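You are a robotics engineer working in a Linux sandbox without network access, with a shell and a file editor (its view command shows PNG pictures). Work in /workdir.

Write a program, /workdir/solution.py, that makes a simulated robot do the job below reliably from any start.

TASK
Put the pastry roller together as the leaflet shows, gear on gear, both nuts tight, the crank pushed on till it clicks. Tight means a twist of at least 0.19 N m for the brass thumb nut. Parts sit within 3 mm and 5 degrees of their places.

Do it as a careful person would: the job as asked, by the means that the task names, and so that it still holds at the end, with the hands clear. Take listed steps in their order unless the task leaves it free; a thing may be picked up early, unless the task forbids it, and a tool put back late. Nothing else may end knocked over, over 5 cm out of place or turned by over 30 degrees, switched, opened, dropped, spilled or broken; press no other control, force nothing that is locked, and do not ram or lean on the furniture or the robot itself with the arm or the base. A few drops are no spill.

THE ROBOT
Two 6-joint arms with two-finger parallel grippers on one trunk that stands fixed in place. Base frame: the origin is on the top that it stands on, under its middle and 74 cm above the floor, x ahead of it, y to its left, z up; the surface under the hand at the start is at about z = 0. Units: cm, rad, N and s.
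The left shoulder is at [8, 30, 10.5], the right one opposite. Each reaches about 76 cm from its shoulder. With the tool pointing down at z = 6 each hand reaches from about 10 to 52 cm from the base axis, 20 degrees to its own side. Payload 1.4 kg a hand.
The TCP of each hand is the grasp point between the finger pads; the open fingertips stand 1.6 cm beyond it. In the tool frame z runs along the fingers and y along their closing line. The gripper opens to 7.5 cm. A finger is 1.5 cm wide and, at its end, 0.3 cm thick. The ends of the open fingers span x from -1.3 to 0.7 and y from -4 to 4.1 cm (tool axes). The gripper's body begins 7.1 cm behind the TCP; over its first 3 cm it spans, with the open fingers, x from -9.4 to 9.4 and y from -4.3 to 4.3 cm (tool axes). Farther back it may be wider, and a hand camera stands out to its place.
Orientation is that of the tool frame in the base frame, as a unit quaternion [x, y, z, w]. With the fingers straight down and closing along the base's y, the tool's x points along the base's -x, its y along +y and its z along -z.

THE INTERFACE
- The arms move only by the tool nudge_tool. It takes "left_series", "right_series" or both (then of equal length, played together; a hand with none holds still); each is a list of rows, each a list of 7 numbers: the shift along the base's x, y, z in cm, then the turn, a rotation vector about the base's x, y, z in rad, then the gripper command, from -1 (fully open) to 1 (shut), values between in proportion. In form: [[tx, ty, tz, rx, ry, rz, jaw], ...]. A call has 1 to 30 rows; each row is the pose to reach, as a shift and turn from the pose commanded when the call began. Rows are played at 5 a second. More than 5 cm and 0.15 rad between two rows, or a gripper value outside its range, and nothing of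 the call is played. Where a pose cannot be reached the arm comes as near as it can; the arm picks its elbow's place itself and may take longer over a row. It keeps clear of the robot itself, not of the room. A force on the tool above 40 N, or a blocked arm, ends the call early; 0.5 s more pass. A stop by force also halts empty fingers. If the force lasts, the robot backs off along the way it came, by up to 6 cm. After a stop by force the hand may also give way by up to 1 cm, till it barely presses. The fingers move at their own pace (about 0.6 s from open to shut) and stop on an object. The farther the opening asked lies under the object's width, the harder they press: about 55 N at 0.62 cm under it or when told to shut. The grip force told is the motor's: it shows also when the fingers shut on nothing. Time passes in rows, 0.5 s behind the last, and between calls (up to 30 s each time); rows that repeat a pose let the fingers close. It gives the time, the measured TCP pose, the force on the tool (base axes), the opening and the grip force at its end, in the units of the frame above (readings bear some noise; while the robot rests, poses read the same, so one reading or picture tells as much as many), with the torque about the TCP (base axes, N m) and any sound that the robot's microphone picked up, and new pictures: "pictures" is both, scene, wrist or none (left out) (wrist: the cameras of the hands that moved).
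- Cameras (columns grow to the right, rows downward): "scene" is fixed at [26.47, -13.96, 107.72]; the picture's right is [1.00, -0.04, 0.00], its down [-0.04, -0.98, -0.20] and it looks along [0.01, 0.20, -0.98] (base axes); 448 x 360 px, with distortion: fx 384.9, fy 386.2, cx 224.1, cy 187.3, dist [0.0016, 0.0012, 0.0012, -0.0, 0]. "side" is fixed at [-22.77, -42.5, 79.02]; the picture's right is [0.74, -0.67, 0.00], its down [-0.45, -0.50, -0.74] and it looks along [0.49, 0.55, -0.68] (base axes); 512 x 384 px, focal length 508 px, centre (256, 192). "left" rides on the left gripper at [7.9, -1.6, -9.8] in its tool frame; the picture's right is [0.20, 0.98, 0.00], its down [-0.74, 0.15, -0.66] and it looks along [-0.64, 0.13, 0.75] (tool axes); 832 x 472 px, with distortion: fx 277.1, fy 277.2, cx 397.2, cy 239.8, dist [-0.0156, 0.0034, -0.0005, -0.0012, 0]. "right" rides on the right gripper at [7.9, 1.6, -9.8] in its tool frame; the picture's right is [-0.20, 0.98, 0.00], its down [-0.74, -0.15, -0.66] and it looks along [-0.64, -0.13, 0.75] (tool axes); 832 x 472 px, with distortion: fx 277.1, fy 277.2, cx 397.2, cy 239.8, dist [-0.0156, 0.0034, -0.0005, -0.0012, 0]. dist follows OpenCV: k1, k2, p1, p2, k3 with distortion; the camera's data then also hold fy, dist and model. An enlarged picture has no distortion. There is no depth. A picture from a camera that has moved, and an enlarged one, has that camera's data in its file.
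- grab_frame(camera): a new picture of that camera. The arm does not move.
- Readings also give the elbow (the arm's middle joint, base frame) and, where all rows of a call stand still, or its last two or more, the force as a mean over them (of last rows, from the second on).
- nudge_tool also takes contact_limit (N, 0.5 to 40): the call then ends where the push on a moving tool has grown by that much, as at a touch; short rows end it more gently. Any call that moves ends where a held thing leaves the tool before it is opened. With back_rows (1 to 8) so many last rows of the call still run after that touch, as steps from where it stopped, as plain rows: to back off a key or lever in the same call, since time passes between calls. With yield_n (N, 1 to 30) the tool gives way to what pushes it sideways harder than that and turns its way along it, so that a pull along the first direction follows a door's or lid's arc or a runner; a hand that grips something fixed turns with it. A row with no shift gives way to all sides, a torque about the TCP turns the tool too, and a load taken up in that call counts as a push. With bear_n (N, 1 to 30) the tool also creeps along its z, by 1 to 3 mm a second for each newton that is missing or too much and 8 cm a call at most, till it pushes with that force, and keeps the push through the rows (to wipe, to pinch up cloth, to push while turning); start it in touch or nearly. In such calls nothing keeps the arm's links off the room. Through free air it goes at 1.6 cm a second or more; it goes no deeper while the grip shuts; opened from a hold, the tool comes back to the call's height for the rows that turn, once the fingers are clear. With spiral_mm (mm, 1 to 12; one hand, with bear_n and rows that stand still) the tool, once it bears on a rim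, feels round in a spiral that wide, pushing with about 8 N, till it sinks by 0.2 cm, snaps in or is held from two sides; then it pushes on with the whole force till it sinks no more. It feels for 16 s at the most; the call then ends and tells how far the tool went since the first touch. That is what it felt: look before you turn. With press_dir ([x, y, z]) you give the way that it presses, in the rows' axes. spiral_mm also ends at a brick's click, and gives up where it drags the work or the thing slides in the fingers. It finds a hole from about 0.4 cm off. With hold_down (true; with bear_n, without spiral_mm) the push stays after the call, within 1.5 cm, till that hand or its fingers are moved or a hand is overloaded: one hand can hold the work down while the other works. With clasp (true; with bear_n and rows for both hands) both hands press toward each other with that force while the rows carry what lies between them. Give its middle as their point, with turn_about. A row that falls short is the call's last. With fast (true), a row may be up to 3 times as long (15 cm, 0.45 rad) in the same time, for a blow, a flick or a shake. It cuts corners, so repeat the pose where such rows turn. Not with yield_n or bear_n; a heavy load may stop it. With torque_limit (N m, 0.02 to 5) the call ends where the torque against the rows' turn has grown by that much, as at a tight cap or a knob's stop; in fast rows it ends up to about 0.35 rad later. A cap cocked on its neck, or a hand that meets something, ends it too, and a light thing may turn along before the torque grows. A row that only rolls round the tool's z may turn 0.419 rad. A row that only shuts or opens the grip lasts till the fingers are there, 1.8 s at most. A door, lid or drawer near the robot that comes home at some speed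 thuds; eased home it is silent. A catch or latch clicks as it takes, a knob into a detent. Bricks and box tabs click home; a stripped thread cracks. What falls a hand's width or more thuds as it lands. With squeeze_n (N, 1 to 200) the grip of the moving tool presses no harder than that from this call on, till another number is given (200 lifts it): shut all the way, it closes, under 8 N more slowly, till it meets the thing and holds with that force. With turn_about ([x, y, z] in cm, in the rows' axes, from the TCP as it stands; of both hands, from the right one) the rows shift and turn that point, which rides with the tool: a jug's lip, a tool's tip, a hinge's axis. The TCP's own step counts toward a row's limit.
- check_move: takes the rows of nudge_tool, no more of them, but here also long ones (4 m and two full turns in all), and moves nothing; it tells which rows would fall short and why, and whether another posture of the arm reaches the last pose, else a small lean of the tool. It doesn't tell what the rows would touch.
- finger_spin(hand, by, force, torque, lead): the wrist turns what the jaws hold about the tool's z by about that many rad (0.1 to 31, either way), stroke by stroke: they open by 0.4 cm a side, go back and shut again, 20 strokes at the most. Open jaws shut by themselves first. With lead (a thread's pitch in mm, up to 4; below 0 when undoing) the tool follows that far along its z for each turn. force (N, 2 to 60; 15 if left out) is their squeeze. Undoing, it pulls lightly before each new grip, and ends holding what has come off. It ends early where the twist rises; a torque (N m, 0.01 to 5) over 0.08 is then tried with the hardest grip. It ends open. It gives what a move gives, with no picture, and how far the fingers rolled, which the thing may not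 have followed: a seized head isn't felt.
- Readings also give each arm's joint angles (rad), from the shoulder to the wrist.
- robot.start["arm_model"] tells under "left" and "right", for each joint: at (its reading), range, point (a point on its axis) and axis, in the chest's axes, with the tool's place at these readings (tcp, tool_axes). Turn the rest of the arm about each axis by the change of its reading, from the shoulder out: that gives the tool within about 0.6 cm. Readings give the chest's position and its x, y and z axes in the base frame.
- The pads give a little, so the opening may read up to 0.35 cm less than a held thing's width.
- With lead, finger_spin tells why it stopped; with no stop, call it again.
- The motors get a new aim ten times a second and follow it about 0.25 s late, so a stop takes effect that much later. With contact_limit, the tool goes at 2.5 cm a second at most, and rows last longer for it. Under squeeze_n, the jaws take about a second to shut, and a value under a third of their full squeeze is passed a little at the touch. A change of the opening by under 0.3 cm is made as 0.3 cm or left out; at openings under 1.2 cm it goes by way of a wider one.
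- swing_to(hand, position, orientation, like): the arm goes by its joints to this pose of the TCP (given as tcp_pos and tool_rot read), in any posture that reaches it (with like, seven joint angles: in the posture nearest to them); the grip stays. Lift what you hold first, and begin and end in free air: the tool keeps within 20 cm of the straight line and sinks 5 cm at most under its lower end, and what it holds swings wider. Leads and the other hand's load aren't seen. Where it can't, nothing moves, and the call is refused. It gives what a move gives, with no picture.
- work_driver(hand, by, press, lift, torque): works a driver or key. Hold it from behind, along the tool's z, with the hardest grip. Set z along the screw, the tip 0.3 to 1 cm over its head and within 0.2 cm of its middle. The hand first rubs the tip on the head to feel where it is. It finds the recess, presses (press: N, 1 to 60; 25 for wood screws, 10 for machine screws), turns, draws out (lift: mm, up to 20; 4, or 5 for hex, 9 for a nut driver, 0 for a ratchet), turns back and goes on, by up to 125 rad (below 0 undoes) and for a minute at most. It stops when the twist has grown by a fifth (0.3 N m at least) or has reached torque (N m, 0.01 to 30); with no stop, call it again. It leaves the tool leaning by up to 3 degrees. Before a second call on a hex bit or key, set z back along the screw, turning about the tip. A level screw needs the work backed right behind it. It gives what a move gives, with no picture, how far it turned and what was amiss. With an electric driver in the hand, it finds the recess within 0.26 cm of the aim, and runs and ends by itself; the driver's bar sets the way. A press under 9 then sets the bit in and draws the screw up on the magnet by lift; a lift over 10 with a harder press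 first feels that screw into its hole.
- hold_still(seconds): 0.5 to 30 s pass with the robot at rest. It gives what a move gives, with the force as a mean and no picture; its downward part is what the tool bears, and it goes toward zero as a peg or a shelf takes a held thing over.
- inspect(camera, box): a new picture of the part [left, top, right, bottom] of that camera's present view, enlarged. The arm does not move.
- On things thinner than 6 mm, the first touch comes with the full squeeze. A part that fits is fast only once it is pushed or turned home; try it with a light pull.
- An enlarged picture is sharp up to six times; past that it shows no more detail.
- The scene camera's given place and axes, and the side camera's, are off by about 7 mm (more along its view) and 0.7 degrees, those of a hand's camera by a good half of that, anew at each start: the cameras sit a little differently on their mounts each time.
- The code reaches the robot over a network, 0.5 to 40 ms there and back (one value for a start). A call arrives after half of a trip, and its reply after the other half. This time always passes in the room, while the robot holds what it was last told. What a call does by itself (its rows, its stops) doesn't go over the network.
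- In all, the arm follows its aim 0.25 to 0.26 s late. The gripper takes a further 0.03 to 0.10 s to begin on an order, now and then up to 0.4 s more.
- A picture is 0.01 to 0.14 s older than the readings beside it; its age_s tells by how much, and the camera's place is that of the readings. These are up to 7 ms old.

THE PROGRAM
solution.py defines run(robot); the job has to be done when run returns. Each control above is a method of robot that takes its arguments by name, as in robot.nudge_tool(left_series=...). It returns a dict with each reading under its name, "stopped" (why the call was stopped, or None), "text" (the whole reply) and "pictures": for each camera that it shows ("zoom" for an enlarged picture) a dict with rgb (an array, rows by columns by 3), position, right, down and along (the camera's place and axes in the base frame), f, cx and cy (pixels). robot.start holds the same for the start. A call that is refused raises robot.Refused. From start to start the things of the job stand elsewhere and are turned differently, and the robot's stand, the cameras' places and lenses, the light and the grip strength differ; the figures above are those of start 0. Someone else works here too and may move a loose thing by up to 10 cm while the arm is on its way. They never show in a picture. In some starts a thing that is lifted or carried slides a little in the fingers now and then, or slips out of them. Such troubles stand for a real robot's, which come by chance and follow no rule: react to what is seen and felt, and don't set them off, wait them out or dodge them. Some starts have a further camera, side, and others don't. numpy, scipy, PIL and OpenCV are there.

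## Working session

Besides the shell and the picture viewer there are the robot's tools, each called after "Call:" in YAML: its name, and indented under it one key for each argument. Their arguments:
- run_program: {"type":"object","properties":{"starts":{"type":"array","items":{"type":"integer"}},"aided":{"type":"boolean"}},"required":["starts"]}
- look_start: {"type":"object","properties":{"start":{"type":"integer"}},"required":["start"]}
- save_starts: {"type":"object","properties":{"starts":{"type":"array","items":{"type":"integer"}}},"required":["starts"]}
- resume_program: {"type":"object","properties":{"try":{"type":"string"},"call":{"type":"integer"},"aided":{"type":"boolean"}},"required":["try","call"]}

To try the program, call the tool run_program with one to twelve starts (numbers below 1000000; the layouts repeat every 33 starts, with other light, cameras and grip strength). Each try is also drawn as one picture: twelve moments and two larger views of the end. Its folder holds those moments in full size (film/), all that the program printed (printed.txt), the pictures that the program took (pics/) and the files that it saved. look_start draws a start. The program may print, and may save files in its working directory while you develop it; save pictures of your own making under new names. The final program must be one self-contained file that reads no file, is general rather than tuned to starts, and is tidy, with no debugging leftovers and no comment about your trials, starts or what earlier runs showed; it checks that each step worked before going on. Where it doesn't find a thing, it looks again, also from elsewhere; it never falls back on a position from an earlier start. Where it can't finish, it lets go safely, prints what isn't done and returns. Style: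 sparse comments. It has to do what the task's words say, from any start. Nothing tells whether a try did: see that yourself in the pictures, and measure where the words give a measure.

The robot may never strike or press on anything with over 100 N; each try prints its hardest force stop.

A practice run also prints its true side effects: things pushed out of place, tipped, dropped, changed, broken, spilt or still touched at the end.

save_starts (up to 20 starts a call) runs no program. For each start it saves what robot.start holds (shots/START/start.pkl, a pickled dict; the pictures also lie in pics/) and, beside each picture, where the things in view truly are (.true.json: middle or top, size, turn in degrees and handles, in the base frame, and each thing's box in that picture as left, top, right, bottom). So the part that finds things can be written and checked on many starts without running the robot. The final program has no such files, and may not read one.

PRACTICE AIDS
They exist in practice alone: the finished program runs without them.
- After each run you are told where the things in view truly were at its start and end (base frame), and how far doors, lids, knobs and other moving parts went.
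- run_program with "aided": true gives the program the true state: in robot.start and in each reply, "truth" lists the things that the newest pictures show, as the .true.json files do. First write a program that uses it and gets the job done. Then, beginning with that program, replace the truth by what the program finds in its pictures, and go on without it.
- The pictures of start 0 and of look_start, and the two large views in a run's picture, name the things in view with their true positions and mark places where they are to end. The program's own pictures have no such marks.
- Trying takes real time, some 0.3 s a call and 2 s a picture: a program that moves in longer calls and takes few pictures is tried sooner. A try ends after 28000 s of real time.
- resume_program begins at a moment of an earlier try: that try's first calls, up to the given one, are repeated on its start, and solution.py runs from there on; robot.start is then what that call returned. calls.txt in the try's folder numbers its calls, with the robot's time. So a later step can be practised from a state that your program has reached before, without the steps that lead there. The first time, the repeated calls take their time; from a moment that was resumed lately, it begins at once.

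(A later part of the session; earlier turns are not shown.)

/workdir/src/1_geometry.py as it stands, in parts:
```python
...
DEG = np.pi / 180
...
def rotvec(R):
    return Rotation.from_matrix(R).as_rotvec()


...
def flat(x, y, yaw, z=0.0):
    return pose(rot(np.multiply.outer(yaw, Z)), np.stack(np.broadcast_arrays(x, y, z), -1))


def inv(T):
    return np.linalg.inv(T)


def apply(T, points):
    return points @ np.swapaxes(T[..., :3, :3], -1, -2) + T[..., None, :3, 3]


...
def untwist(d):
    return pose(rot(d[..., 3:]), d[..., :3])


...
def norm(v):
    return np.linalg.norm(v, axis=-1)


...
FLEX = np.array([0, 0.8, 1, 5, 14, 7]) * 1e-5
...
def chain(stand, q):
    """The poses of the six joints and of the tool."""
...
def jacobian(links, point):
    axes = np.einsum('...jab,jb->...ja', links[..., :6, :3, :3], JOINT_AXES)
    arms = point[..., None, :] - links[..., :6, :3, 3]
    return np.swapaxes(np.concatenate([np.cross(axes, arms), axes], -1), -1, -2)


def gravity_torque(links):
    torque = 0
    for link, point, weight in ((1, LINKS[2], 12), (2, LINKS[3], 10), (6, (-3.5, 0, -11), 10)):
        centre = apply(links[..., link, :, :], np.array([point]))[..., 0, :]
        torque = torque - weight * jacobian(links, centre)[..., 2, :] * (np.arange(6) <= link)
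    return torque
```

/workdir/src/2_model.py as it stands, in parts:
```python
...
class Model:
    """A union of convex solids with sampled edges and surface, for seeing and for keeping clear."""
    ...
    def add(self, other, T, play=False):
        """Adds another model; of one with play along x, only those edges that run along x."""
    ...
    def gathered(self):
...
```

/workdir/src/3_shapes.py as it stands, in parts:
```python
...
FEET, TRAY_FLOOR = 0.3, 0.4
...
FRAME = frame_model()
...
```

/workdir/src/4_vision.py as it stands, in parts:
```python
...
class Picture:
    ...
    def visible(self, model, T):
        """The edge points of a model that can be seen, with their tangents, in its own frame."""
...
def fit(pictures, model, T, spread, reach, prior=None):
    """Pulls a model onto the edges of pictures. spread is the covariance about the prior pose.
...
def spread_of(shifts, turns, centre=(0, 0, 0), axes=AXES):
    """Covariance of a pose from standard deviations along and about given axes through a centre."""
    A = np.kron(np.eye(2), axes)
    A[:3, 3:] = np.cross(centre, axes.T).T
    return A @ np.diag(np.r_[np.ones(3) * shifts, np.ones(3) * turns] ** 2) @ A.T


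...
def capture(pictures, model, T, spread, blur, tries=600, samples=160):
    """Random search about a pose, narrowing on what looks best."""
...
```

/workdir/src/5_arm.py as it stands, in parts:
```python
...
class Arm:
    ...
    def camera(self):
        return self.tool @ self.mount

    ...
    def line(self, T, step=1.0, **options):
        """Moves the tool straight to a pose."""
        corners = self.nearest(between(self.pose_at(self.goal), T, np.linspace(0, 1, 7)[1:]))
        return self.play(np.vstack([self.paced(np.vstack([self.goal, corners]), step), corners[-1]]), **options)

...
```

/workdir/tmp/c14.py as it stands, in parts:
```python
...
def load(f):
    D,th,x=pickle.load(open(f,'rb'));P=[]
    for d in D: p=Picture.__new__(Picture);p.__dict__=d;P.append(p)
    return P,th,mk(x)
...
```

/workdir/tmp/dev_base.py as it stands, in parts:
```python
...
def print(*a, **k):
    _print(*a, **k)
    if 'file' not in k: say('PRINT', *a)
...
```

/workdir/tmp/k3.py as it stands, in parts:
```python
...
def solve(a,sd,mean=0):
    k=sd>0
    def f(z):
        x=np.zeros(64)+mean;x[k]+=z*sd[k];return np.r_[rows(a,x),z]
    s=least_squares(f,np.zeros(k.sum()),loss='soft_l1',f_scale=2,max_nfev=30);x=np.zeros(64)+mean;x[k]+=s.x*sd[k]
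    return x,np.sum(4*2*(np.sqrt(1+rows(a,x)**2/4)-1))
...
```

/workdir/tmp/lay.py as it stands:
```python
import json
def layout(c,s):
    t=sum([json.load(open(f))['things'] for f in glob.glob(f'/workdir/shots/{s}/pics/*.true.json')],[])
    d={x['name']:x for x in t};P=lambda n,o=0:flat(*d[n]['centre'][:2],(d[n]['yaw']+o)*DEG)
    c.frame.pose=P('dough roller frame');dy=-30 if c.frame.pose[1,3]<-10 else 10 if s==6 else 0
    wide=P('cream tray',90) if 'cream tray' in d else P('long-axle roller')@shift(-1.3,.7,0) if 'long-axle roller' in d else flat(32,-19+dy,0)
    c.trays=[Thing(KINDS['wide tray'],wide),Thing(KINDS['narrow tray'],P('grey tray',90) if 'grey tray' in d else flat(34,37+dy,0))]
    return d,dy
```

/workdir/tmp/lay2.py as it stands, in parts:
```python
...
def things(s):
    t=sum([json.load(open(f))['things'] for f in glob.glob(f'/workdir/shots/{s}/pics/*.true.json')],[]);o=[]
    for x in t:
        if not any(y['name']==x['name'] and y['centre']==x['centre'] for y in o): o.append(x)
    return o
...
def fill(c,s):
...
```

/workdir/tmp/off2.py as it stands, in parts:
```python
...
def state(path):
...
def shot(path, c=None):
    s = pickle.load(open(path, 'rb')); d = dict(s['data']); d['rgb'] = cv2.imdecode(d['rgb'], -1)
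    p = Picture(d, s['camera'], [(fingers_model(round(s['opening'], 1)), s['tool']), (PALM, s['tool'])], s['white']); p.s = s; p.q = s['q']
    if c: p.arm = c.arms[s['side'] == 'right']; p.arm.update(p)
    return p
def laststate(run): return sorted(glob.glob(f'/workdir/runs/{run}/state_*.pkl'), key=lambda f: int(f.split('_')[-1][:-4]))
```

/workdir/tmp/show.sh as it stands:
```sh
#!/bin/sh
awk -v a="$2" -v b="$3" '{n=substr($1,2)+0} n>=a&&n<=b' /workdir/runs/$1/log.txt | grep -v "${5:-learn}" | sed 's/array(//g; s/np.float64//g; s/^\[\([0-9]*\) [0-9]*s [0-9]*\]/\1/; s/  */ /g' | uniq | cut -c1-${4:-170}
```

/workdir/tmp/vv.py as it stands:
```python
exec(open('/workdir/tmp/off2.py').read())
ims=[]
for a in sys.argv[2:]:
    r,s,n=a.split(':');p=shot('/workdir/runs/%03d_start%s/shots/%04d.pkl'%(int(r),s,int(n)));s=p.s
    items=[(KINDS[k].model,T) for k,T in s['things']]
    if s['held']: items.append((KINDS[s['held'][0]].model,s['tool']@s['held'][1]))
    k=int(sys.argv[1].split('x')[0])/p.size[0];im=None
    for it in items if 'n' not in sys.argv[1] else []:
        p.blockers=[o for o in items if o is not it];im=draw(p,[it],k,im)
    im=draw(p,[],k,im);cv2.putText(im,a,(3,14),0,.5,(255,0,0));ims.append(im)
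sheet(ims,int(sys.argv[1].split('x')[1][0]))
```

```bash
cd /workdir/tmp; cat > q3.py <<'E'
exec(open('/workdir/tmp/off2.py').read()); exec(open('/workdir/tmp/lay2.py').read())
out=[]
for d in sorted(glob.glob('/workdir/runs/03[12]_start*'))[int(sys.argv[1])::2]:
    run=d.split('/')[-1];s=int(run.split('start')[1])%33
    if not laststate(run): continue
    st=laststate(run)[0];c=state(st);n=int(st.split('_')[-1][:-4]);fill(c,s)
    F=[x for x in things(s) if 'frame' in x['name']][0];F=flat(*F['centre'][:2],F['yaw']*DEG,FEET)
    W=Model(0.25).add(FRAME,F)
    for p in c.parts: W.add(p.model,p.pose)
    W.gathered()
    for f in sorted(glob.glob(f'{d}/shots/*.pkl')):
        if int(f[-8:-4])>n: break
        p=shot(f,c);sp=spread_of(0.4,1*DEG,p.camera[:3,3])
        if len(p.visible(W,np.eye(4))[0])<200: continue
        res=[]
        for T in (np.eye(4),capture([p],W,np.eye(4),sp,0.6,300,400)):
            for r in (.6,.3): T,told,fo=fit([p],W,T,4*sp,r)
            res.append((fo,T,told))
        fo,T,told=max(res,key=lambda r:r[0])
        out.append(dict(run=run,n=int(f[-8:-4]),side=p.s['side'],q=p.q,found=fo,T=T,told=told,errors=p.arm.errors,base=p.arm.base,mount=p.arm.given_mount,camera=p.camera))
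pickle.dump(out,open(f'q3_{sys.argv[1]}.pkl','wb'))
E
export OMP_NUM_THREADS=1; (python q3.py 0 &) ; time python q3.py 1; sleep 20; ls -la q3_*
```

```text
-rw-r--r-- 1 agent agent 212704 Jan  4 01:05 q3_0.pkl
-rw-r--r-- 1 agent agent 227824 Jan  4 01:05 q3_1.pkl
real	3m53.840s
user	3m43.385s
sys	0m6.337s
```

```bash
cd /workdir/tmp; cat > q4.py <<'E'
exec(open('/workdir/tmp/off2.py').read())
D=[d for k in (0,1) for d in pickle.load(open(f'q3_{k}.pkl','rb')) if d['found']>.35]
rows=[]
for d in D:
    stand=d['base']@untwist(d['errors'][6:12]);g=gravity_torque(chain(d['base'],d['q']))
    L=chain(stand,d['q']+d['errors'][:6]+FLEX*g);cam=d['camera'];true=inv(d['T'])@cam
    e=np.r_[true[:3,3]-cam[:3,3],rotvec(true[:3,:3]@cam[:3,:3].T)]
    dq=np.linalg.solve(jacobian(L,cam[:3,3]),e)
    P=apply(cam,np.array([[0,0,30.]]));rows.append(np.r_[d['q'],g,dq*1000,norm(apply(d['T'],P)-P)])
R=np.array(rows);print(len(R))
im=np.full((700,1500,3),255,np.uint8)
for j in range(6):
    x=R[:,6+j] if j else R[:,7];y=R[:,12+j] if j else R[:,18]*30
    ox,oy=500*(j%3),350*(j//3);lo,hi=x.min(),x.max()
    X0=lambda v:int(ox+20+(v-lo)/(hi-lo)*460)
    cv2.line(im,(ox,oy+175),(ox+490,oy+175),(180,)*3);cv2.line(im,(X0(0),oy),(X0(0),oy+340),(180,)*3) if lo<0<hi else 0
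    cv2.putText(im,'j%d %.0f..%.0f'%(j,lo,hi),(ox+10,oy+20),0,.6,(0,0,255))
    for a,b in zip(x,y): cv2.circle(im,(X0(a),int(oy+175-np.clip(b*4,-170,170))),2,(0,0,0),-1)
cv2.imwrite('a.png',im)
E
python q4.py
```

```text
466
```

View /workdir/tmp/a.png

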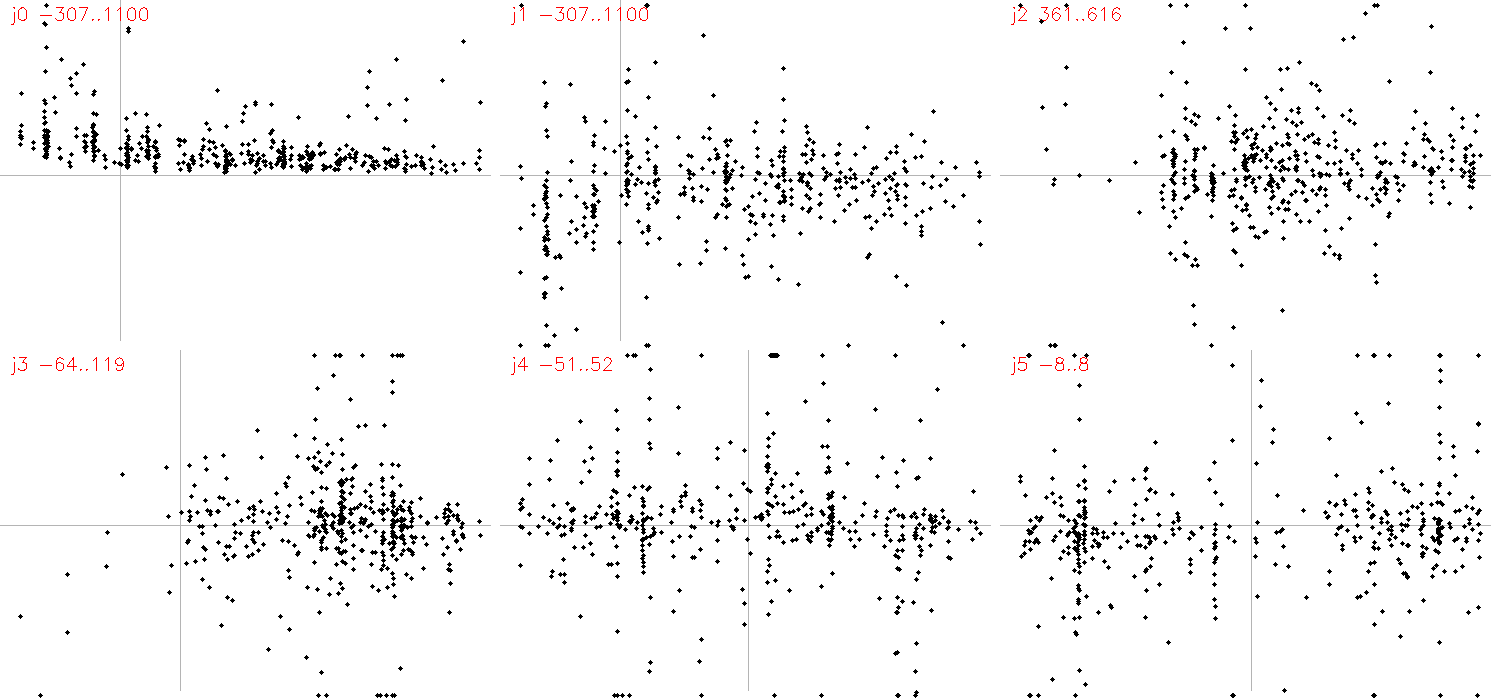

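```bash
cd /workdir; for f in runs/03[12]_start*/log.txt; do echo -n "${f:5:11} "; awk '/ survey /{exit} / found /{n=$5; s=$NF; gsub(/[\])]/,"",s); printf "%s%s ", substr(n,1,2), s} / tray /{printf "| "} END{print ""}' $f; done; tmp/show.sh 032_start28 560 720 190 'learn\|stroke\|tight\|lowest\|ALL\|saved'
```

```text
031_start12 | ca1.51 ca1.44 pr1.7 pr1.58 sp1.65 sp1.5 be1.38 be1.26 nu1.52 nu1.4 | sh1.17 sh1.16 cr1.17 fe1.16 
031_start16 | ca1.45 ca1.41 pr1.41 pr1.22 sp1.33 sp1.21 be1.11 be1.05 nu1.74 nu1.7 | sh1.19 sh1.17 cr0.86 fe0.96 cr0.94 
031_start17 | ca1.64 ca1.5 pr1.6 pr1.37 sp1.31 sp1.24 be1.13 be1.08 nu1.68 nu1.6 | sh1.26 sh1.16 cr0.99 fe1.05 
031_start19 | ca1.55 ca1.5 pr1.65 pr1.57 sp1.41 sp1.4 be1.33 be1.24 nu1.55 nu1.5 | sh1.42 sh1.31 cr1.17 fe1.35 
031_start20 | ca1.51 ca1.51 pr1.24 pr1.25 sp1.19 sp1.05 be1.04 be0.89 nu1.28 nu1.27 be0.9 | sh1.19 sh1.15 cr1.29 fe1.22 
031_start23 | ca1.68 ca1.39 pr1.74 pr1.58 sp1.48 sp1.34 be1.2 be1.16 nu1.77 nu1.72 | sh1.2 sh1.11 cr1.03 fe1.32 
031_start27 | ca1.62 ca1.53 pr1.63 pr1.57 sp1.59 sp1.54 be1.32 be1.24 nu1.65 nu1.49 | sh1.23 sh1.2 cr1.26 fe1.12 
031_start28 | ca1.48 ca1.42 pr1.53 pr1.44 sp1.33 sp1.28 be1.33 be1.31 nu1.48 nu1.41 | sh0.99 sh0.9 cr0.98 fe0.95 sh0.94 fe0.83 fe0.93 
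031_start30 | ca1.46 ca1.44 pr1.4 pr1.32 sp1.38 sp1.23 be1.22 be1.11 nu1.77 nu1.67 | sh1.3 sh1.08 cr0.98 fe1.21 
031_start33 | ca1.6 ca1.56 pr1.4 pr1.37 sp1.48 sp1.34 be1.28 be1.21 nu1.72 nu1.66 | sh1.14 sh1.12 cr1.28 fe1.33 
031_start47 | ca1.48 ca1.46 pr1.58 pr1.5 sp1.28 sp1.27 be1.18 be1.15 nu1.63 nu1.6 | sh1.27 sh1.14 cr0.93 fe1.09 cr0.84 cr0.86 
031_start57 | ca1.28 ca1.16 pr1.04 pr0.97 sp1.05 sp1.08 be1.06 be1.06 nu1.4 nu1.29 | sh1.22 sh1.18 cr1.14 fe1.2 
032_start13 | ca1.56 ca1.44 pr1.19 pr1.18 sp1.15 sp1.06 be1.18 be1.17 nu1.33 nu1.33 | sh1.3 sh1.26 cr1.21 fe1.22 
032_start21 | ca1.56 ca1.56 pr1.57 pr1.44 sp1.46 sp1.42 be1.16 be1.12 nu1.74 nu1.69 | sh1.36 sh1.24 cr1.19 fe1.33 
032_start24 | ca1.03 ca0.98 pr0.95 pr0.81 sp0.95 sp0.81 be0.95 be0.95 nu1.21 nu1.12 pr0.86 sp0.94 be0.77 be0.77 pr0.85 be0.73 be0.73 be0.77 be0.77 
032_start26 | ca1.61 ca1.58 pr1.63 pr1.47 sp1.57 sp1.33 be1.29 be1.24 nu1.73 nu1.62 | sh1.15 sh1.19 cr1.1 fe1.0 
032_start28 | ca1.54 ca1.44 pr1.49 pr1.45 sp1.34 sp1.32 be1.35 be1.32 nu1.54 nu1.48 | sh0.99 sh0.9 cr0.95 fe0.95 sh0.88 fe0.85 sh0.93 fe0.93 
032_start31 | ca1.4 ca1.4 pr1.54 pr1.47 sp1.41 sp1.39 be1.3 be1.29 nu1.55 nu1.52 | sh1.14 sh1.06 cr1.23 fe1.16 
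032_start32 | ca1.46 ca1.39 pr1.37 pr1.37 sp1.24 sp1.25 be1.11 be1.09 nu1.5 nu1.4 | sh1.13 sh1.2 cr1.03 fe1.03 
032_start4/ | ca1.58 ca1.49 pr1.73 pr1.62 sp1.5 sp1.44 be1.23 be1.16 nu1.79 nu1.75 | sh1.35 sh1.19 cr1.06 fe1.35 
032_start5/ | ca1.62 ca1.6 pr1.52 pr1.46 sp1.57 sp1.46 be1.33 be1.24 nu1.7 nu1.62 | sh1.31 sh1.24 cr1.21 fe1.2 
032_start6/ | ca1.64 ca1.59 pr1.59 pr1.52 sp1.54 sp1.53 be1.29 be1.26 nu1.73 nu1.67 | sh1.28 sh1.27 cr1.2 fe1.34 
032_start7/ | ca1.55 ca1.49 pr1.52 pr1.45 sp1.39 sp1.3 be1.29 be1.19 nu1.66 nu1.64 | sh1.32 sh1.31 cr1.46 fe1.2 
032_start9/ | ca1.53 ca1.42 pr1.26 pr1.21 sp1.29 sp1.23 be1.12 be1.12 nu1.64 nu1.63 | sh1.12 sh1.08 cr1.31 fe1.29 
571 gauge nut 0.63 [-0.01 -0.01 -0.01 -0.91 0.78 0. ] [ 0.05 -0.05 -0.07]
580 see_frame [(0.41), (0.42)] [-0.02 -0.02 0.04 -0.01 -0.25 -0.47]
580 FETCH nut left [-0.24 0. 1.87] [ 0.24 0. -0.97] [ 0. 0. -60.] False
582 confirm nut 0.63 0.95 [ 0.42 0.23 -0.14 -0. 0. -0.02]
585 gripped 2.46 [-0.07 -0.07 0.11]
586 see_held 0.15 0.73 [-0.06 -0.02 0.12 -0.07 0.48 -0.01] 89
588 TESTDROP nut [ 0.5 -0.17 0.85 7.07]
590 PRINT Mishap: test drop.
596 see_frame [(0.49), (0.49)] [ 0.04 0.25 -0.26 0.75 -0.01 0.06]
601 found nut [([42.34, 33.14, 0.92]), [-0., -0., -1.]), 1.39), ([42.34, 33.14, 0.92]), [ 0., -0., -1.]), 1.37), ([42.3 , 33.12, 0.49]), [0., 0., 1.]), 1.34), ([42.3 , 33.12, 0.49]), [ 0., -
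607 found nut [([42.18, 33.2 , 0.62]), [ 0., -0., 1.]), 1.46), ([42.17, 33.2 , 0.62]), [-0., -0., 1.]), 1.45), ([42.18, 33.2 , 0.62]), [ 0., -0., 1.]), 1.45), ([42.18, 33.21, 1.1 ]), [ 0., 0
607 RIGHT nut 0 [ 0.01 0. -1. ] [ 0.52 -0.33 0.79] 2.56 [ 0.49 0.37 -0.79]
609 confirm nut 0.57 0.0 [ 0.15 -0.02 -0.15 -0.01 0. 0.04]
609 PRINT Mishap: the nut is not where it was.
615 see_frame [(0.5), (0.5)] [ 0.21 -0.24 0.08 -0.13 0.24 0.34]
619 found nut [([42.22, 33.19, 0.71]), [0., 0., 1.]), 1.68), ([42.22, 33.19, 0.71]), [-0., 0., 1.]), 1.68), ([42.22, 33.19, 0.71]), [-0., 0., 1.]), 1.67), ([42.22, 33.2 , 1.21]), [-0., 0., -
626 found nut [([42.2 , 33.14, 0.92]), [0., 0., 1.]), 1.5), ([42.18, 33.14, 0.95]), [-0., 0., 1.]), 1.5), ([42.21, 33.13, 0.91]), [0., 0., 1.]), 1.46), ([42.22, 33.13, 1.39]), [ 0., -0., -1.
626 FETCH nut left [0. 0.24 1.87] [-0. -0.24 -0.97] [ 0. 0. 30.] False
628 confirm nut 0.42 0.91 [-0.03 -0.02 -0.15 -0. 0. 0.04]
631 gripped 2.46 [-0.04 -0.04 0.28]
632 see_held 0.15 0.3 [-0.05 -0.1 -0.06 -0.79 0.36 0.01] 27
632 see_held 0.3 0.28 [ 0.03 -0.46 -0.29 -3.14 0.2 0.01] 25
632 see_held 0.6 0.29 [-0. -0.29 -0.18 -2.5 0.27 0. ] 26
632 see_held 0.9 0.4 [ -0.13 -0.66 0.48 -52.59 -0.32 0.07] 49
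637 see_held 0.09666666666666666 0.37 [ 0.01 -0. -0.05 0.08 0.2 -0.01] 49
637 see_held 0.3 0.4 [-0. 0.02 -0.69 2.04 1.13 -0. ] 49
637 see_held 0.6 0.38 [ 0.03 0.06 -0.73 3.82 -0.01 -0.04] 43
637 see_frame [(0.65), (0.65)] [ 0.1 -0.04 -0.03 0.01 -0.2 0.22]
639 see_held 0.043333333333333335 0.33 [ 0. -0.01 -0.03 -0.08 0.33 -0. ] 43
639 see_held 0.3 0.42 [ 0. 0.02 -0.62 2.05 0.83 -0. ] 51
639 see_held 0.6 0.43 [ 0.01 0.03 -0.62 2.2 0.73 -0.01] 53
639 see_frame [(0.64)] [-0.08 0.06 -0. 0.31 0.05 -0.16]
642 before [0.04 0.03 1.68]
643 after [ 0.06 -0.12 1.02] [-1.7, -2.9, 4.2]
644 after [-0.35 -0.1 0.57] [-1.1, 4.2, -0.4]
648 caught 0.495570933575918 [-0.09 0.18 0.76 -1.01 -0.19 0.37 -0.38 -0.5 0.42]
649 on stud [-0.27 -0.11 0.6 ]
650 note 3 1.1 ['heard: thud'] {'heard': 'thud'}
652 gauge nut 0.23 [ 0.09 -0.03 -0.47 0.28 0.77 0. ] [0. 0.11 0.03]
655 gauge nut 0.4 [-0.09 -0.16 -2.34 0.82 -2.91 0. ] [-0.04 -0.09 0.05]
658 gauge nut 0.26 [-0.05 0.13 -1.5 -2.21 -1.82 -0. ] [-0.09 0.03 0.09]
661 gauge nut 0.12 [-0.22 -0.12 -1.03 3.16 -5.09 -0.01] [-0.07 -0.05 0.17]
663 gauge nut 0.16 [ 0.03 -0.01 0.02 1.19 -1.12 0. ] [-0.07 -0.09 0.11]
666 gauge nut 0.23 [ 0.02 -0. -0.59 -0.36 1.3 0. ] [-0.03 0.01 0.02]
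668 PRINT Mishap: the nut is not in its place.
674 see_frame [(0.57), (0.57)] [-0.12 -0.08 -0.12 -0.42 0.11 -0.22]
678 found nut [([25.17, 11.62, 1.25]), [0. , 0.6, 0.8]), 0.32), ([23.73, 11.86, 0.87]), [0. , 0.1, 1. ]), 0.26), ([23.43, 11.89, 0.81]), [-0., -0., -1.]), 0.26), ([20.25, 10.37, 0.95]), [-0.
682 found nut []
686 found nut [([12.04, -1.05, 0.88]), [-0. , 1. , -0.2]), 0.78), ([11.98, -2.26, 1.19]), [0. , 1. , 0.1]), 0.75), ([25.81, 10.01, 2.5 ]), [0. , 0.7, 0.8]), 0.46), ([32.31, 8.51, 1.57]), [-0
690 found nut []
695 found nut [([11.87, 36.61, -0.02]), [0., 0., 1.]), 1.46), ([11.87, 36.6 , -0.02]), [ 0., -0., 1.]), 1.46), ([11.87, 36.6 , -0.02]), [0., 0., 1.]), 1.46), ([11.88, 36.59, 0.11]), [ 0., -0
700 found nut [([12.14, 36.81, 0.31]), [-0., 0., 1.]), 1.57), ([12.14, 36.81, 0.3 ]), [-0., -0., 1.]), 1.56), ([12.14, 36.81, 0.31]), [-0., -0., 1.]), 1.55), ([12.14, 36.82, 0.79]), [-0., 0.
700 PRINT Mishap: no hand can bring the nut to its place.
705 see_frame [(0.56), (0.56)] [ 0.14 -0.04 0.02 -0.3 -0.07 0.41]
710 found nut [([12.15, 36.7 , 0.75]), [-0., -0., -1.]), 1.63), ([12.15, 36.7 , 0.75]), [ 0., 0., -1.]), 1.63), ([12.15, 36.7 , 0.75]), [ 0., 0., -1.]), 1.63), ([12.15, 36.71, 0.27]), [0., 0
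715 found nut [([12.09, 36.71, 0.77]), [ 0., 0., -1.]), 1.26), ([12.09, 36.7 , 0.75]), [ 0., 0., -1.]), 1.26), ([12.09, 36.71, 0.77]), [ 0., 0., -1.]), 1.25), ([12.05, 36.73, 0.32]), [-0.1, 
715 PRINT Mishap: the nut could not be turned upright.
720 see_frame [(0.5), (0.5)] [-0.03 0.02 -0.07 -0.07 -0.19 -0.22]
```

```bash
cd /workdir; grep " ALL" runs/032_start28/log.txt | sed 's/ALL.*thumb nut//' | tail -9; python tmp/vv.py 375x4n 32:28:586 32:28:604 32:28:607 32:28:609 32:28:623 32:28:626 32:28:628 32:28:632 32:28:698 32:28:700 32:28:713 32:28:715 || ls runs/032_start28/shots | awk '$1>"0600"&&$1<"0720"' | tr '\n' ' '
```

```text
[402 1063s 1350]     [44.5, 31.0, 1.2] y-90 t0
[479 1241s 1577]     [44.5, 31.0, 1.2] y-90 t0
[591 1512s 2062]     [42.1, 33.1, 1.2] y-136 t180
[610 1565s 2110]     [42.1, 33.1, 1.2] y-136 t180
[669 1732s 2303]     [12.1, 36.8, 0.8] y101 t180
[701 1823s 2390]     [12.1, 36.8, 0.8] y101 t180
[716 1871s 2432]     [12.1, 36.8, 0.8] y101 t180
[737 1929s 2484]     [12.1, 36.8, 0.8] y101 t180
[755 1982s 2538]     [12.1, 36.8, 0.8] y101 t180
0601.pkl 0604.pkl 0607.pkl 0609.pkl 0615.pkl 0617.pkl 0619.pkl 0623.pkl 0626.pkl 0628.pkl 0632.pkl 0636.pkl 0637.pkl 0639.pkl 0652.pkl 0655.pkl 0658.pkl 0661.pkl 0663.pkl 0666.pkl 0674.pkl 0676.pkl 0678.pkl 0680.pkl 0682.pkl 0684.pkl 0686.pkl 0688.pkl 0690.pkl 0693.pkl 0695.pkl 0697.pkl 0700.pkl 0705.pkl 0708.pkl 0710.pkl 0712.pkl 0715.pkl Traceback (most recent call last):
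  File "/workdir/tmp/vv.py", line 4, in <module>
    r,s,n=a.split(':');p=shot('/workdir/runs/%03d_start%s/shots/%04d.pkl'%(int(r),s,int(n)));s=p.s
                         ~~~~^^^^^^^^^^^^^^^^^^^^^^^^^^^^^^^^^^^^^^^^^^^^^^^^^^^^^^^^^^^^^^^
  File "<string>", line 15, in shot
FileNotFoundError: [Errno 2] No such file or directory: '/workdir/runs/032_start28/shots/0698.pkl'
```

```bash
cd /workdir; python tmp/vv.py 375x4n 32:28:582 32:28:604 32:28:607 32:28:609 32:28:623 32:28:626 32:28:628 32:28:632 32:28:697 32:28:700 32:28:712 32:28:715
```

```text
(no output)
```

View /workdir/tmp/a.png

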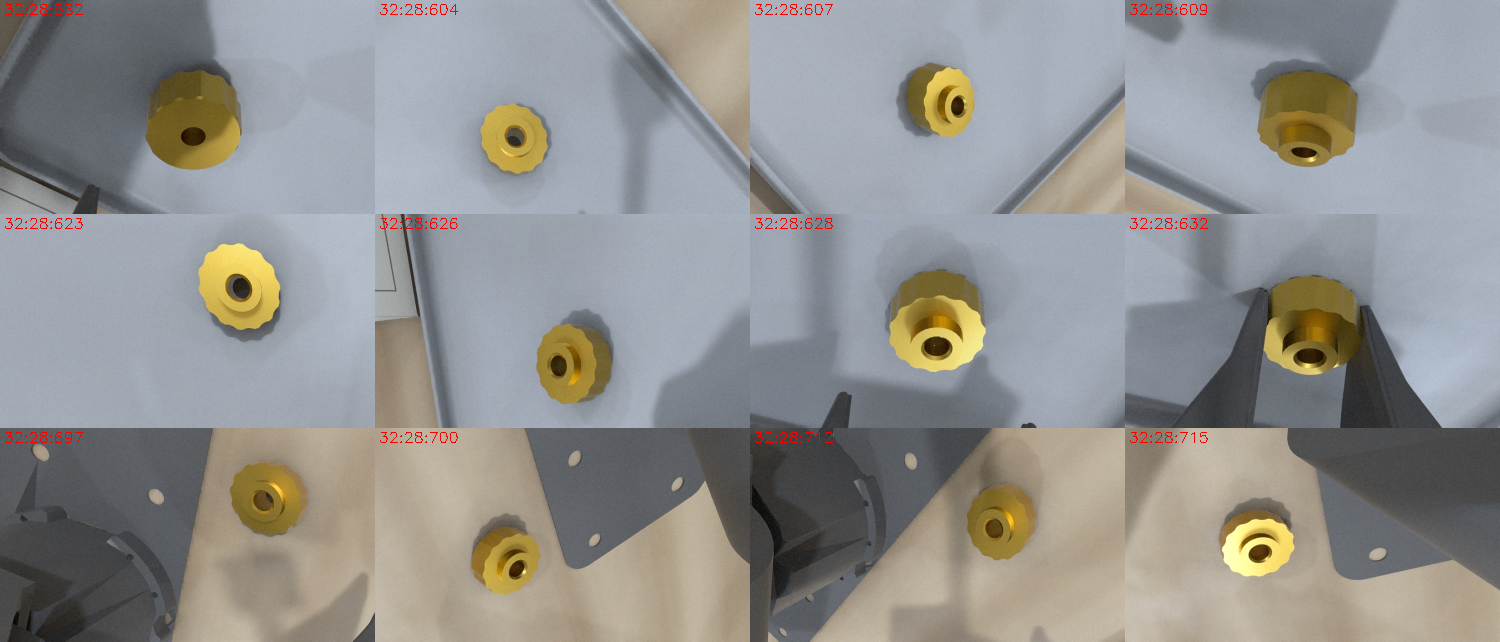

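```bash
cd /workdir; grep -n "PRINT Mishap: the" runs/032_start{31,32,5,26}/log.txt | cut -c1-130; n=$(grep "not in its place" runs/032_start31/log.txt | sed 's/^\[\([0-9]*\).*/\1/'); tmp/show.sh 032_start31 $((n-75)) $n 170 'learn\|stroke\|tight\|lowest\|ALL\|saved\|see_frame'; grep " ALL" runs/032_start31/log.txt | sed 's/ALL.*crank//' | tail -3
```

```text
runs/032_start31/log.txt:504:[664 1668s 2177] PRINT Mishap: the nut is not in its place.
runs/032_start32/log.txt:135:[200 587s 782] PRINT Mishap: the long roller is not where it was.
runs/032_start32/log.txt:490:[648 1680s 2111] PRINT Mishap: the nut did not get tight.
runs/032_start32/log.txt:543:[751 1870s 2443] PRINT Mishap: the nut did not get tight.
runs/032_start32/log.txt:552:[763 1900s 2475] PRINT Mishap: the nut did not get tight.
runs/032_start5/log.txt:468:[570 1435s 2006] PRINT Mishap: the crank slipped from the fingers.
runs/032_start5/log.txt:506:[614 1548s 2149] PRINT Mishap: the right arm did not get through: it is held back.
runs/032_start26/log.txt:257:[302 838s 1127] PRINT Mishap: the short roller sits badly in the fingers.
615 gauge nut 0.62 [ 0.01 0.02 -0.04 -1.16 0.91 -0. ] [-0.07 0.14 -0.05]
622 FETCH nut left [0.12 0.21 1.87] [-0.12 -0.21 -0.97] [ 0. 0. 45.] False
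624 confirm nut 0.38 0.93 [-0.01 -0.02 0.06 -0.01 0. 0.01]
628 gripped 2.42 [ 0.09 -0.03 0.29]
629 see_held 0.15 0.27 [-0. 0. -0.01 -2.4 1.05 -0. ] 24
629 see_held 0.3 0.3 [-0.08 -0.21 -0.15 -3.81 2.17 -0.01] 27
629 see_held 0.6 0.29 [-0.06 -0.15 -0.11 -3.52 2. -0.01] 26
629 see_held 0.9 0.37 [ -0.49 -0.69 0.32 -45.9 26.51 -0.22] 36
635 see_held 0.09666666666666666 0.29 [ 0.02 -0. 0.02 0.31 -0.09 -0.02] 34
635 see_held 0.3 0.32 [-0. -0.01 -0.3 0.36 -0.45 0. ] 35
635 see_held 0.6 0.36 [ 0. 0.01 -0.28 1.13 -0.75 0.01] 38
635 see_held 0.9 0.35 [ 0. 0.01 -0.28 1.16 -0.77 0.01] 38
637 see_held 0.043333333333333335 0.3 [ 0.01 -0.01 -0.01 0.07 -0.01 -0.01] 35
637 see_held 0.3 0.33 [-0.01 0.02 -0.34 1.03 -0.35 0.02] 35
637 see_held 0.6 0.29 [-0.01 0.01 -0.32 0.82 -0.36 0.02] 31
637 see_held 0.9 0.37 [-0.04 -0.01 -0.28 -0.14 -0.14 0.03] 41
640 before [0.05 0.06 1.62]
641 after [-0.04 -0.03 1.04] [0.3, 3.6, 5.3]
642 after [-0.02 0.12 0.83] [0.0, 6.4, 3.9]
646 caught 0.5316336452380058 [-0.41 0.8 0.79 -0.36 0.15 0.86 0.56 0.22 0.57]
647 on stud [ 0.35 -0.15 0.68]
648 note 3 1.1 ['heard: thud'] {'heard': 'thud'}
650 gauge nut 0.23 [ 0.05 0.1 -0.89 -0.5 -1.36 -0.01] [-0.07 0. 0.03]
653 gauge nut 0.15 [ 0.07 -0.06 -0.08 3.28 0.57 0. ] [-0.04 0.05 0.01]
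655 gauge nut 0.23 [-0.01 0.02 -0.96 0.42 -0.75 0. ] [0.01 0.06 0.11]
657 gauge nut 0.16 [ 0.01 -0.03 0.11 -2.21 0.02 0. ] [0.01 0.1 0.04]
660 gauge nut 0.16 [-0.05 0.01 -1.9 -0.81 -2.76 0. ] [-0.03 0.03 -0.05]
662 gauge nut 0.17 [-0.06 -0.14 -1.14 2.08 -1.6 -0. ] [ 0.04 -0.06 -0.1 ]
664 PRINT Mishap: the nut is not in its place.
[423 1130s 1331]     [40.9, -26.3, 1.5] y4 t90; thumb nut [36.3, 30.3, 1.2] y-94 t0; thumb nut [42.7, 29.9, 1.2] y-94 t0
[513 1329s 1586]     [40.9, -26.3, 1.5] y4 t90; thumb nut [36.3, 30.3, 1.2] y-94 t0; thumb nut [39.1, 29.4, 1.2] y-58 t180
[665 1668s 2178]     [40.9, -26.3, 1.5] y4 t90; thumb nut [21.1, 5.4, 15.1] y-143 t0; thumb nut [46.5, 36.8, 1.7] y-16 t90
```

```bash
cd /workdir; tmp/show.sh 032_start32 505 560 150 'learn\|lowest\|ALL\|saved\|see_frame'; echo ...;  tmp/show.sh 032_start32 640 660 150 'learn\|lowest\|ALL\|saved\|see_frame'; echo ...; tmp/show.sh 032_start32 738 785 150 'learn\|lowest\|ALL\|saved\|see_frame'; grep " ALL" runs/032_start32/log.txt | sed 's/ALL.*crank//' | tail -4
```

```text
508 see_held 0.09666666666666666 0.64 [ 0.01 -0.11 -0.06 -0.57 1.04 -0.19] 129
510 see_held 0.043333333333333335 0.65 [-0.01 -0.01 -0. -0.05 0.74 -0.08] 132
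512 before [0.03 0.02 2.76]
513 after [ 0.01 -0.08 1.84] [1.9, -0.5, 0.5]
513 seated 0.0
514 after [ 0.03 -0.11 -0.04] [2.4, 0.2, 2.1]
517 gauge cap 0.63 [ 0.07 -0.04 -0.04 -0.69 0.51 -0.29] [ 0.04 -0.1 -0.13]
517 FETCH nut left [-0.21 0.12 1.87] [ 0.21 -0.12 -0.97] [ 0. 0. -60.] False
519 confirm nut 0.57 1.05 [-0.03 -0.18 -0.19 -0. 0. 0.02]
523 gripped 2.46 [0.24 0. 0.14]
524 see_held 0.15 0.72 [-0.05 0.02 0.12 0.3 0.13 0.01] 95
526 TESTDROP nut [-0.13 -0.7 0.7 4.94]
528 PRINT Mishap: test drop.
538 confirm nut 0.66 1.05 [-0.03 0.09 0.42 0.01 -0. -0.07]
538 found nut [([41.79, 21.54, 0.99]), [-0. , 0.6, 0.8]), 1.37), ([41.75, 21.2 , 0.53]), [0. , 0.6, 0.8]), 1.13), ([41.87, 21.53, 0.7 ]), [-0., 0., 1.
544 found nut [([41.81, 21.66, 0.96]), [0. , 0.6, 0.8]), 1.35), ([41.83, 21.76, 0.87]), [-0.1, 0.6, 0.8]), 1.34), ([41.88, 21.84, 0.73]), [-0. , 0.7, 
544 RIGHT nut 0 [0.03 0.61 0.8 ] [ 0. -0.62 -0.79] 2.56 [ 0.03 0.01 -1. ]
546 confirm nut 0.57 0.87 [-0.16 0.02 -0.01 0.01 -0.02 -0.03]
549 gripped 2.46 [ 0.1 -0.01 0.03]
550 see_held 0.15 0.72 [-0.03 0.1 -0.04 0.5 -0.41 -0.06] 118
553 see_held 0.1 0.75 [ 0.01 -0.03 -0. -0.25 -0.07 0.01] 123
554 laid [0.03 0.02 0.2 ]
560 found nut [([36.92, 40.17, 1.21]), [0., 0., 1.]), 1.49), ([36.92, 40.17, 1.21]), [ 0., -0., 1.]), 1.48), ([36.91, 40.17, 1.22]), [-0., -0., 1.]), 
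...
643 stroke [0.03, -0.08, 0.11] 21.4 2.5 [-0.2 -0.03 0.22] -0.012017457484446936
646 note 9 3.0 ['stopped in row 9 (left hand): the held thing left the tool; the commanded pose is now the measured one'] {'stopped in row 9 (left han
646 ! nudge_tool stopped in row 9 (left hand): the held thing left the tool; the commanded pose is now the measured one []
646 stroke [-0.06, 0.07, 0.02] 0.1 2.08 [0. 0. 0.] 0.0
648 PRINT Mishap: the nut did not get tight.
654 gauge nut 0.64 [-0.01 -0. -0.07 -0.51 0.56 -0. ] [0.08 0.06 0.01]
658 stroke [-0.04, 0.05, 0.18] 23.0 2.46 [-0.07 -0.01 0.06] 0.014536044754503097
...
738 stroke [-0.02, -0.09, 0.14] 20.8 2.46 [-0.09 -0.19 0.11] 0.0011873074456398847
742 stroke [0.05, 0.12, 0.11] 21.3 2.5 [-0.04 -0.18 -0.05] 0.005318417596266389
746 stroke [0.1, 0.19, 0.13] 21.9 2.5 [-0.09 -0.19 -0.09] -0.0006910242461914962
749 note 9 3.1 ['stopped in row 9 (left hand): the held thing left the tool; the commanded pose is now the measured one'] {'stopped in row 9 (left han
749 ! nudge_tool stopped in row 9 (left hand): the held thing left the tool; the commanded pose is now the measured one []
749 stroke [-0.04, 0.0, -0.03] 0.0 2.08 [0. 0. 0.] 0.0
751 PRINT Mishap: the nut did not get tight.
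758 gauge nut 0.64 [-0.04 0.02 -0.03 0.7 -0.79 -0. ] [ 0.02 -0.05 -0.03]
761 note 9 2.9 ['stopped in row 9 (left hand): the held thing left the tool; the commanded pose is now the measured one'] {'stopped in row 9 (left han
761 ! nudge_tool stopped in row 9 (left hand): the held thing left the tool; the commanded pose is now the measured one []
761 stroke [-0.04, -0.01, -0.04] 0.1 2.21 [0. 0. 0.] 0.0
763 PRINT Mishap: the nut did not get tight.
769 gauge nut 0.63 [-0.02 -0.06 0.03 -0.17 0.66 0. ] [-0.08 0.03 -0.05]
773 stroke [0.07, -0.08, 0.38] 23.0 2.46 [ 0.03 -0.1 0.06] 0.018806461174051936
776 gauge nut 0.64 [-0.07 0. 0.07 0.01 1.54 0. ] [ 0.22 0.03 -0.17]
778 tight 11.459155902616464 [0.05, -0.04, 0.25] 2.43
779 tight 17.1887338539247 [0.03, 0.03, 0.53] 2.4
780 tight 18.907607239317166 [0.11, 0.12, 0.51] 2.4
785 FETCH crank right [4.7 4.4 1. ] [-0. 0. -1.] [0. 0. 0.] ([39.18, 3.32]), (-161.75904646921356))
[529 1414s 1700]     [41.0, -28.0, 1.5] y1 t90; thumb nut [41.8, 21.6, 1.0] y104 t37; thumb nut [43.3, 31.0, 1.2] y-93 t0
[649 1680s 2111]     [41.0, -28.0, 1.5] y1 t90; thumb nut [17.5, 9.5, 15.1] y79 t0; thumb nut [43.3, 31.0, 1.2] y-93 t0
[752 1870s 2443]     [41.0, -28.0, 1.5] y1 t90; thumb nut [17.5, 9.5, 15.1] y76 t0; thumb nut [32.4, 17.5, 15.1] y-118 t0
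[764 1900s 2475]     [41.0, -28.0, 1.5] y1 t90; thumb nut [17.5, 9.5, 15.1] y76 t0; thumb nut [32.4, 17.5, 15.1] y-121 t0
```

```bash
cd /workdir; tmp/show.sh 032_start5 562 630 190 'learn\|ALL\|saved'; grep " ALL" runs/032_start5/log.txt | sed 's/; s bearing.*crank//' | tail -3; tmp/show.sh 032_start26 290 320 170 'learn\|ALL\|saved'
```

```text
563 FETCH crank right [5.04 4.4 0.94] [-0.34 0. -0.94] [30. 0. 0.] False
565 confirm crank 0.31 0.71 [-0.17 -0.08 -0.18 -0. -0. 0.01]
568 gripped 2.1 [-0.03 -0.01 0.11]
569 see_held 0.15 0.42 [-0.06 0.05 0.26 0.35 2.76 -0.94] 159
569 see_held 0.3 0.38 [-0.04 -0.09 0.01 -0.8 0.19 -0. ] 152
569 see_held 0.6 0.35 [ 0.02 -0.05 0.06 1.23 -2.74 0.92] 141
570 note 7 2.6 ['stopped in row 7 (right hand): the held thing left the tool; the commanded pose is now the measured one'] {'stopped in row 7 (right hand)': 'the held thing left the tool; th
570 ! nudge_tool stopped in row 7 (right hand): the held thing left the tool; the commanded pose is now the measured one []
570 PRINT Mishap: the crank slipped from the fingers.
576 see_frame [(0.43), (0.43)] [-0.26 -0.04 -0.08 0.17 0.87 -0.07]
582 found crank [([ 40.35, -12.5 , 1.1 ]), [0., 0., 1.]), 1.3)]
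586 found crank [([ 40.4 , -12.57, 0.78]), [-0.1, 0.1, 1. ]), 1.14)]
586 FETCH crank right [5.04 4.4 0.94] [-0.34 0. -0.94] [30. 0. 0.] False
588 confirm crank 0.32 0.7 [ 0.13 -0.12 -0.1 -0. 0. 0.02]
592 gripped 2.09 [0.04 0.02 0.15]
593 see_held 0.15 0.49 [-0.16 0.07 0.15 0.15 -0.37 -1.13] 195
593 see_held 0.3 0.33 [-0.16 -0.03 0.04 -0.83 -0.31 0.28] 132
593 see_held 0.6 0.3 [-0.06 -0.03 -0.12 -0.29 -6.72 0.65] 125
594 lowest [2. 2. 2. 2. 2. 2. 2. 2. 2. 2.] 0.2781884774258694
599 see_held 0.09666666666666666 0.43 [ 0.02 -0.02 0.01 -0.15 0.4 0.08] 171
599 see_held 0.3 0.29 [ 0.02 -0.32 -0.71 -0.63 -3.38 0.18] 112
599 see_held 0.6 0.39 [ 0.03 -0.05 -0.05 -0.04 -0.74 0.59] 157
599 see_frame [(0.53), (0.53)] [ 0.08 0.03 0.04 0.09 0.13 -0.23]
599 lowest [2. 2. 2. 2. 2. 2. 2. 2. 2. 2.] 0.2869122952485359
601 see_held 0.043333333333333335 0.35 [ 0. -0. 0.02 0.25 0.48 0.06] 139
601 see_held 0.3 0.32 [-0.02 -0.34 -0.63 1.03 -2.34 0.57] 132
601 see_held 0.6 0.32 [ 0.09 -0.11 -0.24 -0.04 -5.88 1.94] 141
601 see_frame [(0.47)] [-0.07 -0.05 0.03 -0.05 0.19 0.45]
603 before [1.92 0.03 0. ]
604 after [ 0.8 -0.08 0.05] [3.8, -3.1, 0.2]
606 push 4 [-0.1 -0. 0.12] [5.8, -4.2, 0.1] 2.08
607 push 8 [-0.23 0.04 0.23] [6.0, -7.8, -1.4] 2.08
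608 push 12 [-0.33 0.08 0.33] [9.5, -9.9, -1.4] 2.08
609 note 2 0.7 ['right hand out of reach, approached as far as the arm can: row 1 (row 1: joint 4 at its end (1 is at the shoulder); short by 0.4 cm and 0.017 rad)', 'heard: snap'] {'heard':
609 push 16 [-0.54 0.16 0.39] [10.6, -13.0, -1.3] 2.08
612 note 6 0.8 ['right hand out of reach, approached as far as the arm can: row 1 (row 1: joint 4 at its end (1 is at the shoulder); short by 0.4 cm and 0.017 rad)'] {}
613 gauge crank 0.18 [-0.05 -0.06 0. 0.84 -2.58 -0.92] [-0.17 0.1 0.19]
614 PRINT Mishap: the right arm did not get through: it is held back.
620 see_frame [(0.5), (0.5)] [ 0.26 -0.07 -0.3 -0.22 -0.57 -0.21]
621 gauge crank 0.17 [-0.03 -0. 0.01 -1.93 -0.48 -0.81] [-0.14 0.03 -0.19]
624 gauge crank 0.38 [ 0.01 -0.12 -0.09 7.81 0.73 0.29] [-0.07 0.17 -0.13]
624 PRINT The pastry roller is put together.
[536 1339s 1899]    ALL ler frame [26.3, -23.3, 7.8] y-55 t0 [41.0, -58.6, 1.5] y8 t90; thumb nut [25.1, -13.7, 15.1] y-170 t0; thumb nut [34.8, -27.7, 15.1] y-168 t0
[571 1435s 2006]    ALL ler frame [26.3, -23.3, 7.8] y-55 t0 [40.3, -12.4, 1.1] y-146 t90; thumb nut [25.1, -13.7, 15.1] y-170 t0; thumb nut [34.8, -27.7, 15.1] y-168 t0
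[615 1548s 2150]    ALL ler frame [26.3, -23.3, 7.8] y-55 t0 [36.2, -33.6, 5.2] y35 t90; thumb nut [25.1, -13.7, 15.1] y-170 t0; thumb nut [34.8, -27.7, 15.1] y-168 t0
290 before [-0.01 -0.02 2.81]
291 after [ 0.07 -0.03 2.29] [1.6, -2.0, 1.9]
292 after [-0.03 0.01 2.19] [-2.1, 5.1, -2.8]
293 after [0.06 0.02 2.11] [-1.5, 4.2, -3.0]
294 lowest [0.79 0.79 0.79 0.79 0.79 0.79 0.79 0.79 0.79 0.79] 0.08276571140494693
294 seated 0.0
295 after [0.05 0.01 1.26] [0.5, -0.6, 8.3]
296 after [ 0.06 -0. 1.24] [-4.5, 4.6, 2.9]
297 after [ 0.05 -0.02 1.23] [-1.0, 1.7, 5.9]
299 lowest [0.79 0.79 0.79 0.79 0.79 0.79 0.79 0.79 0.79 0.79] 0.08276571140494693
302 see_held 0.09666666666666666 0.22 [-0.02 -0. 0.05 0. -0.32 0.54] 47
302 see_held 0.3 0.76 [0. 0. 0.07 0.27 6.95 0.11] 162
302 see_frame [(0.47), (0.48)] [-0.09 0.04 -0.02 0.36 0.05 0.33]
302 lowest [-1. -1. -1. -1. -1. -1. -1. -1. -1. -1.] -0.02436222881249117
302 PRINT Mishap: the short roller sits badly in the fingers.
307 see_frame [(0.24), (0.49)] [ 0.66 -0.1 0.14 -0.55 0.44 -0.12]
310 see_held 0.1 0.66 [ 0. -0.01 -0.01 0.02 0.09 -0.12] 140
311 laid [ 0.14 -0.23 0.44]
318 found short roller [([13.8 , 14.28, 1.67]), [0., 0., 1.]), 1.24)]
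```

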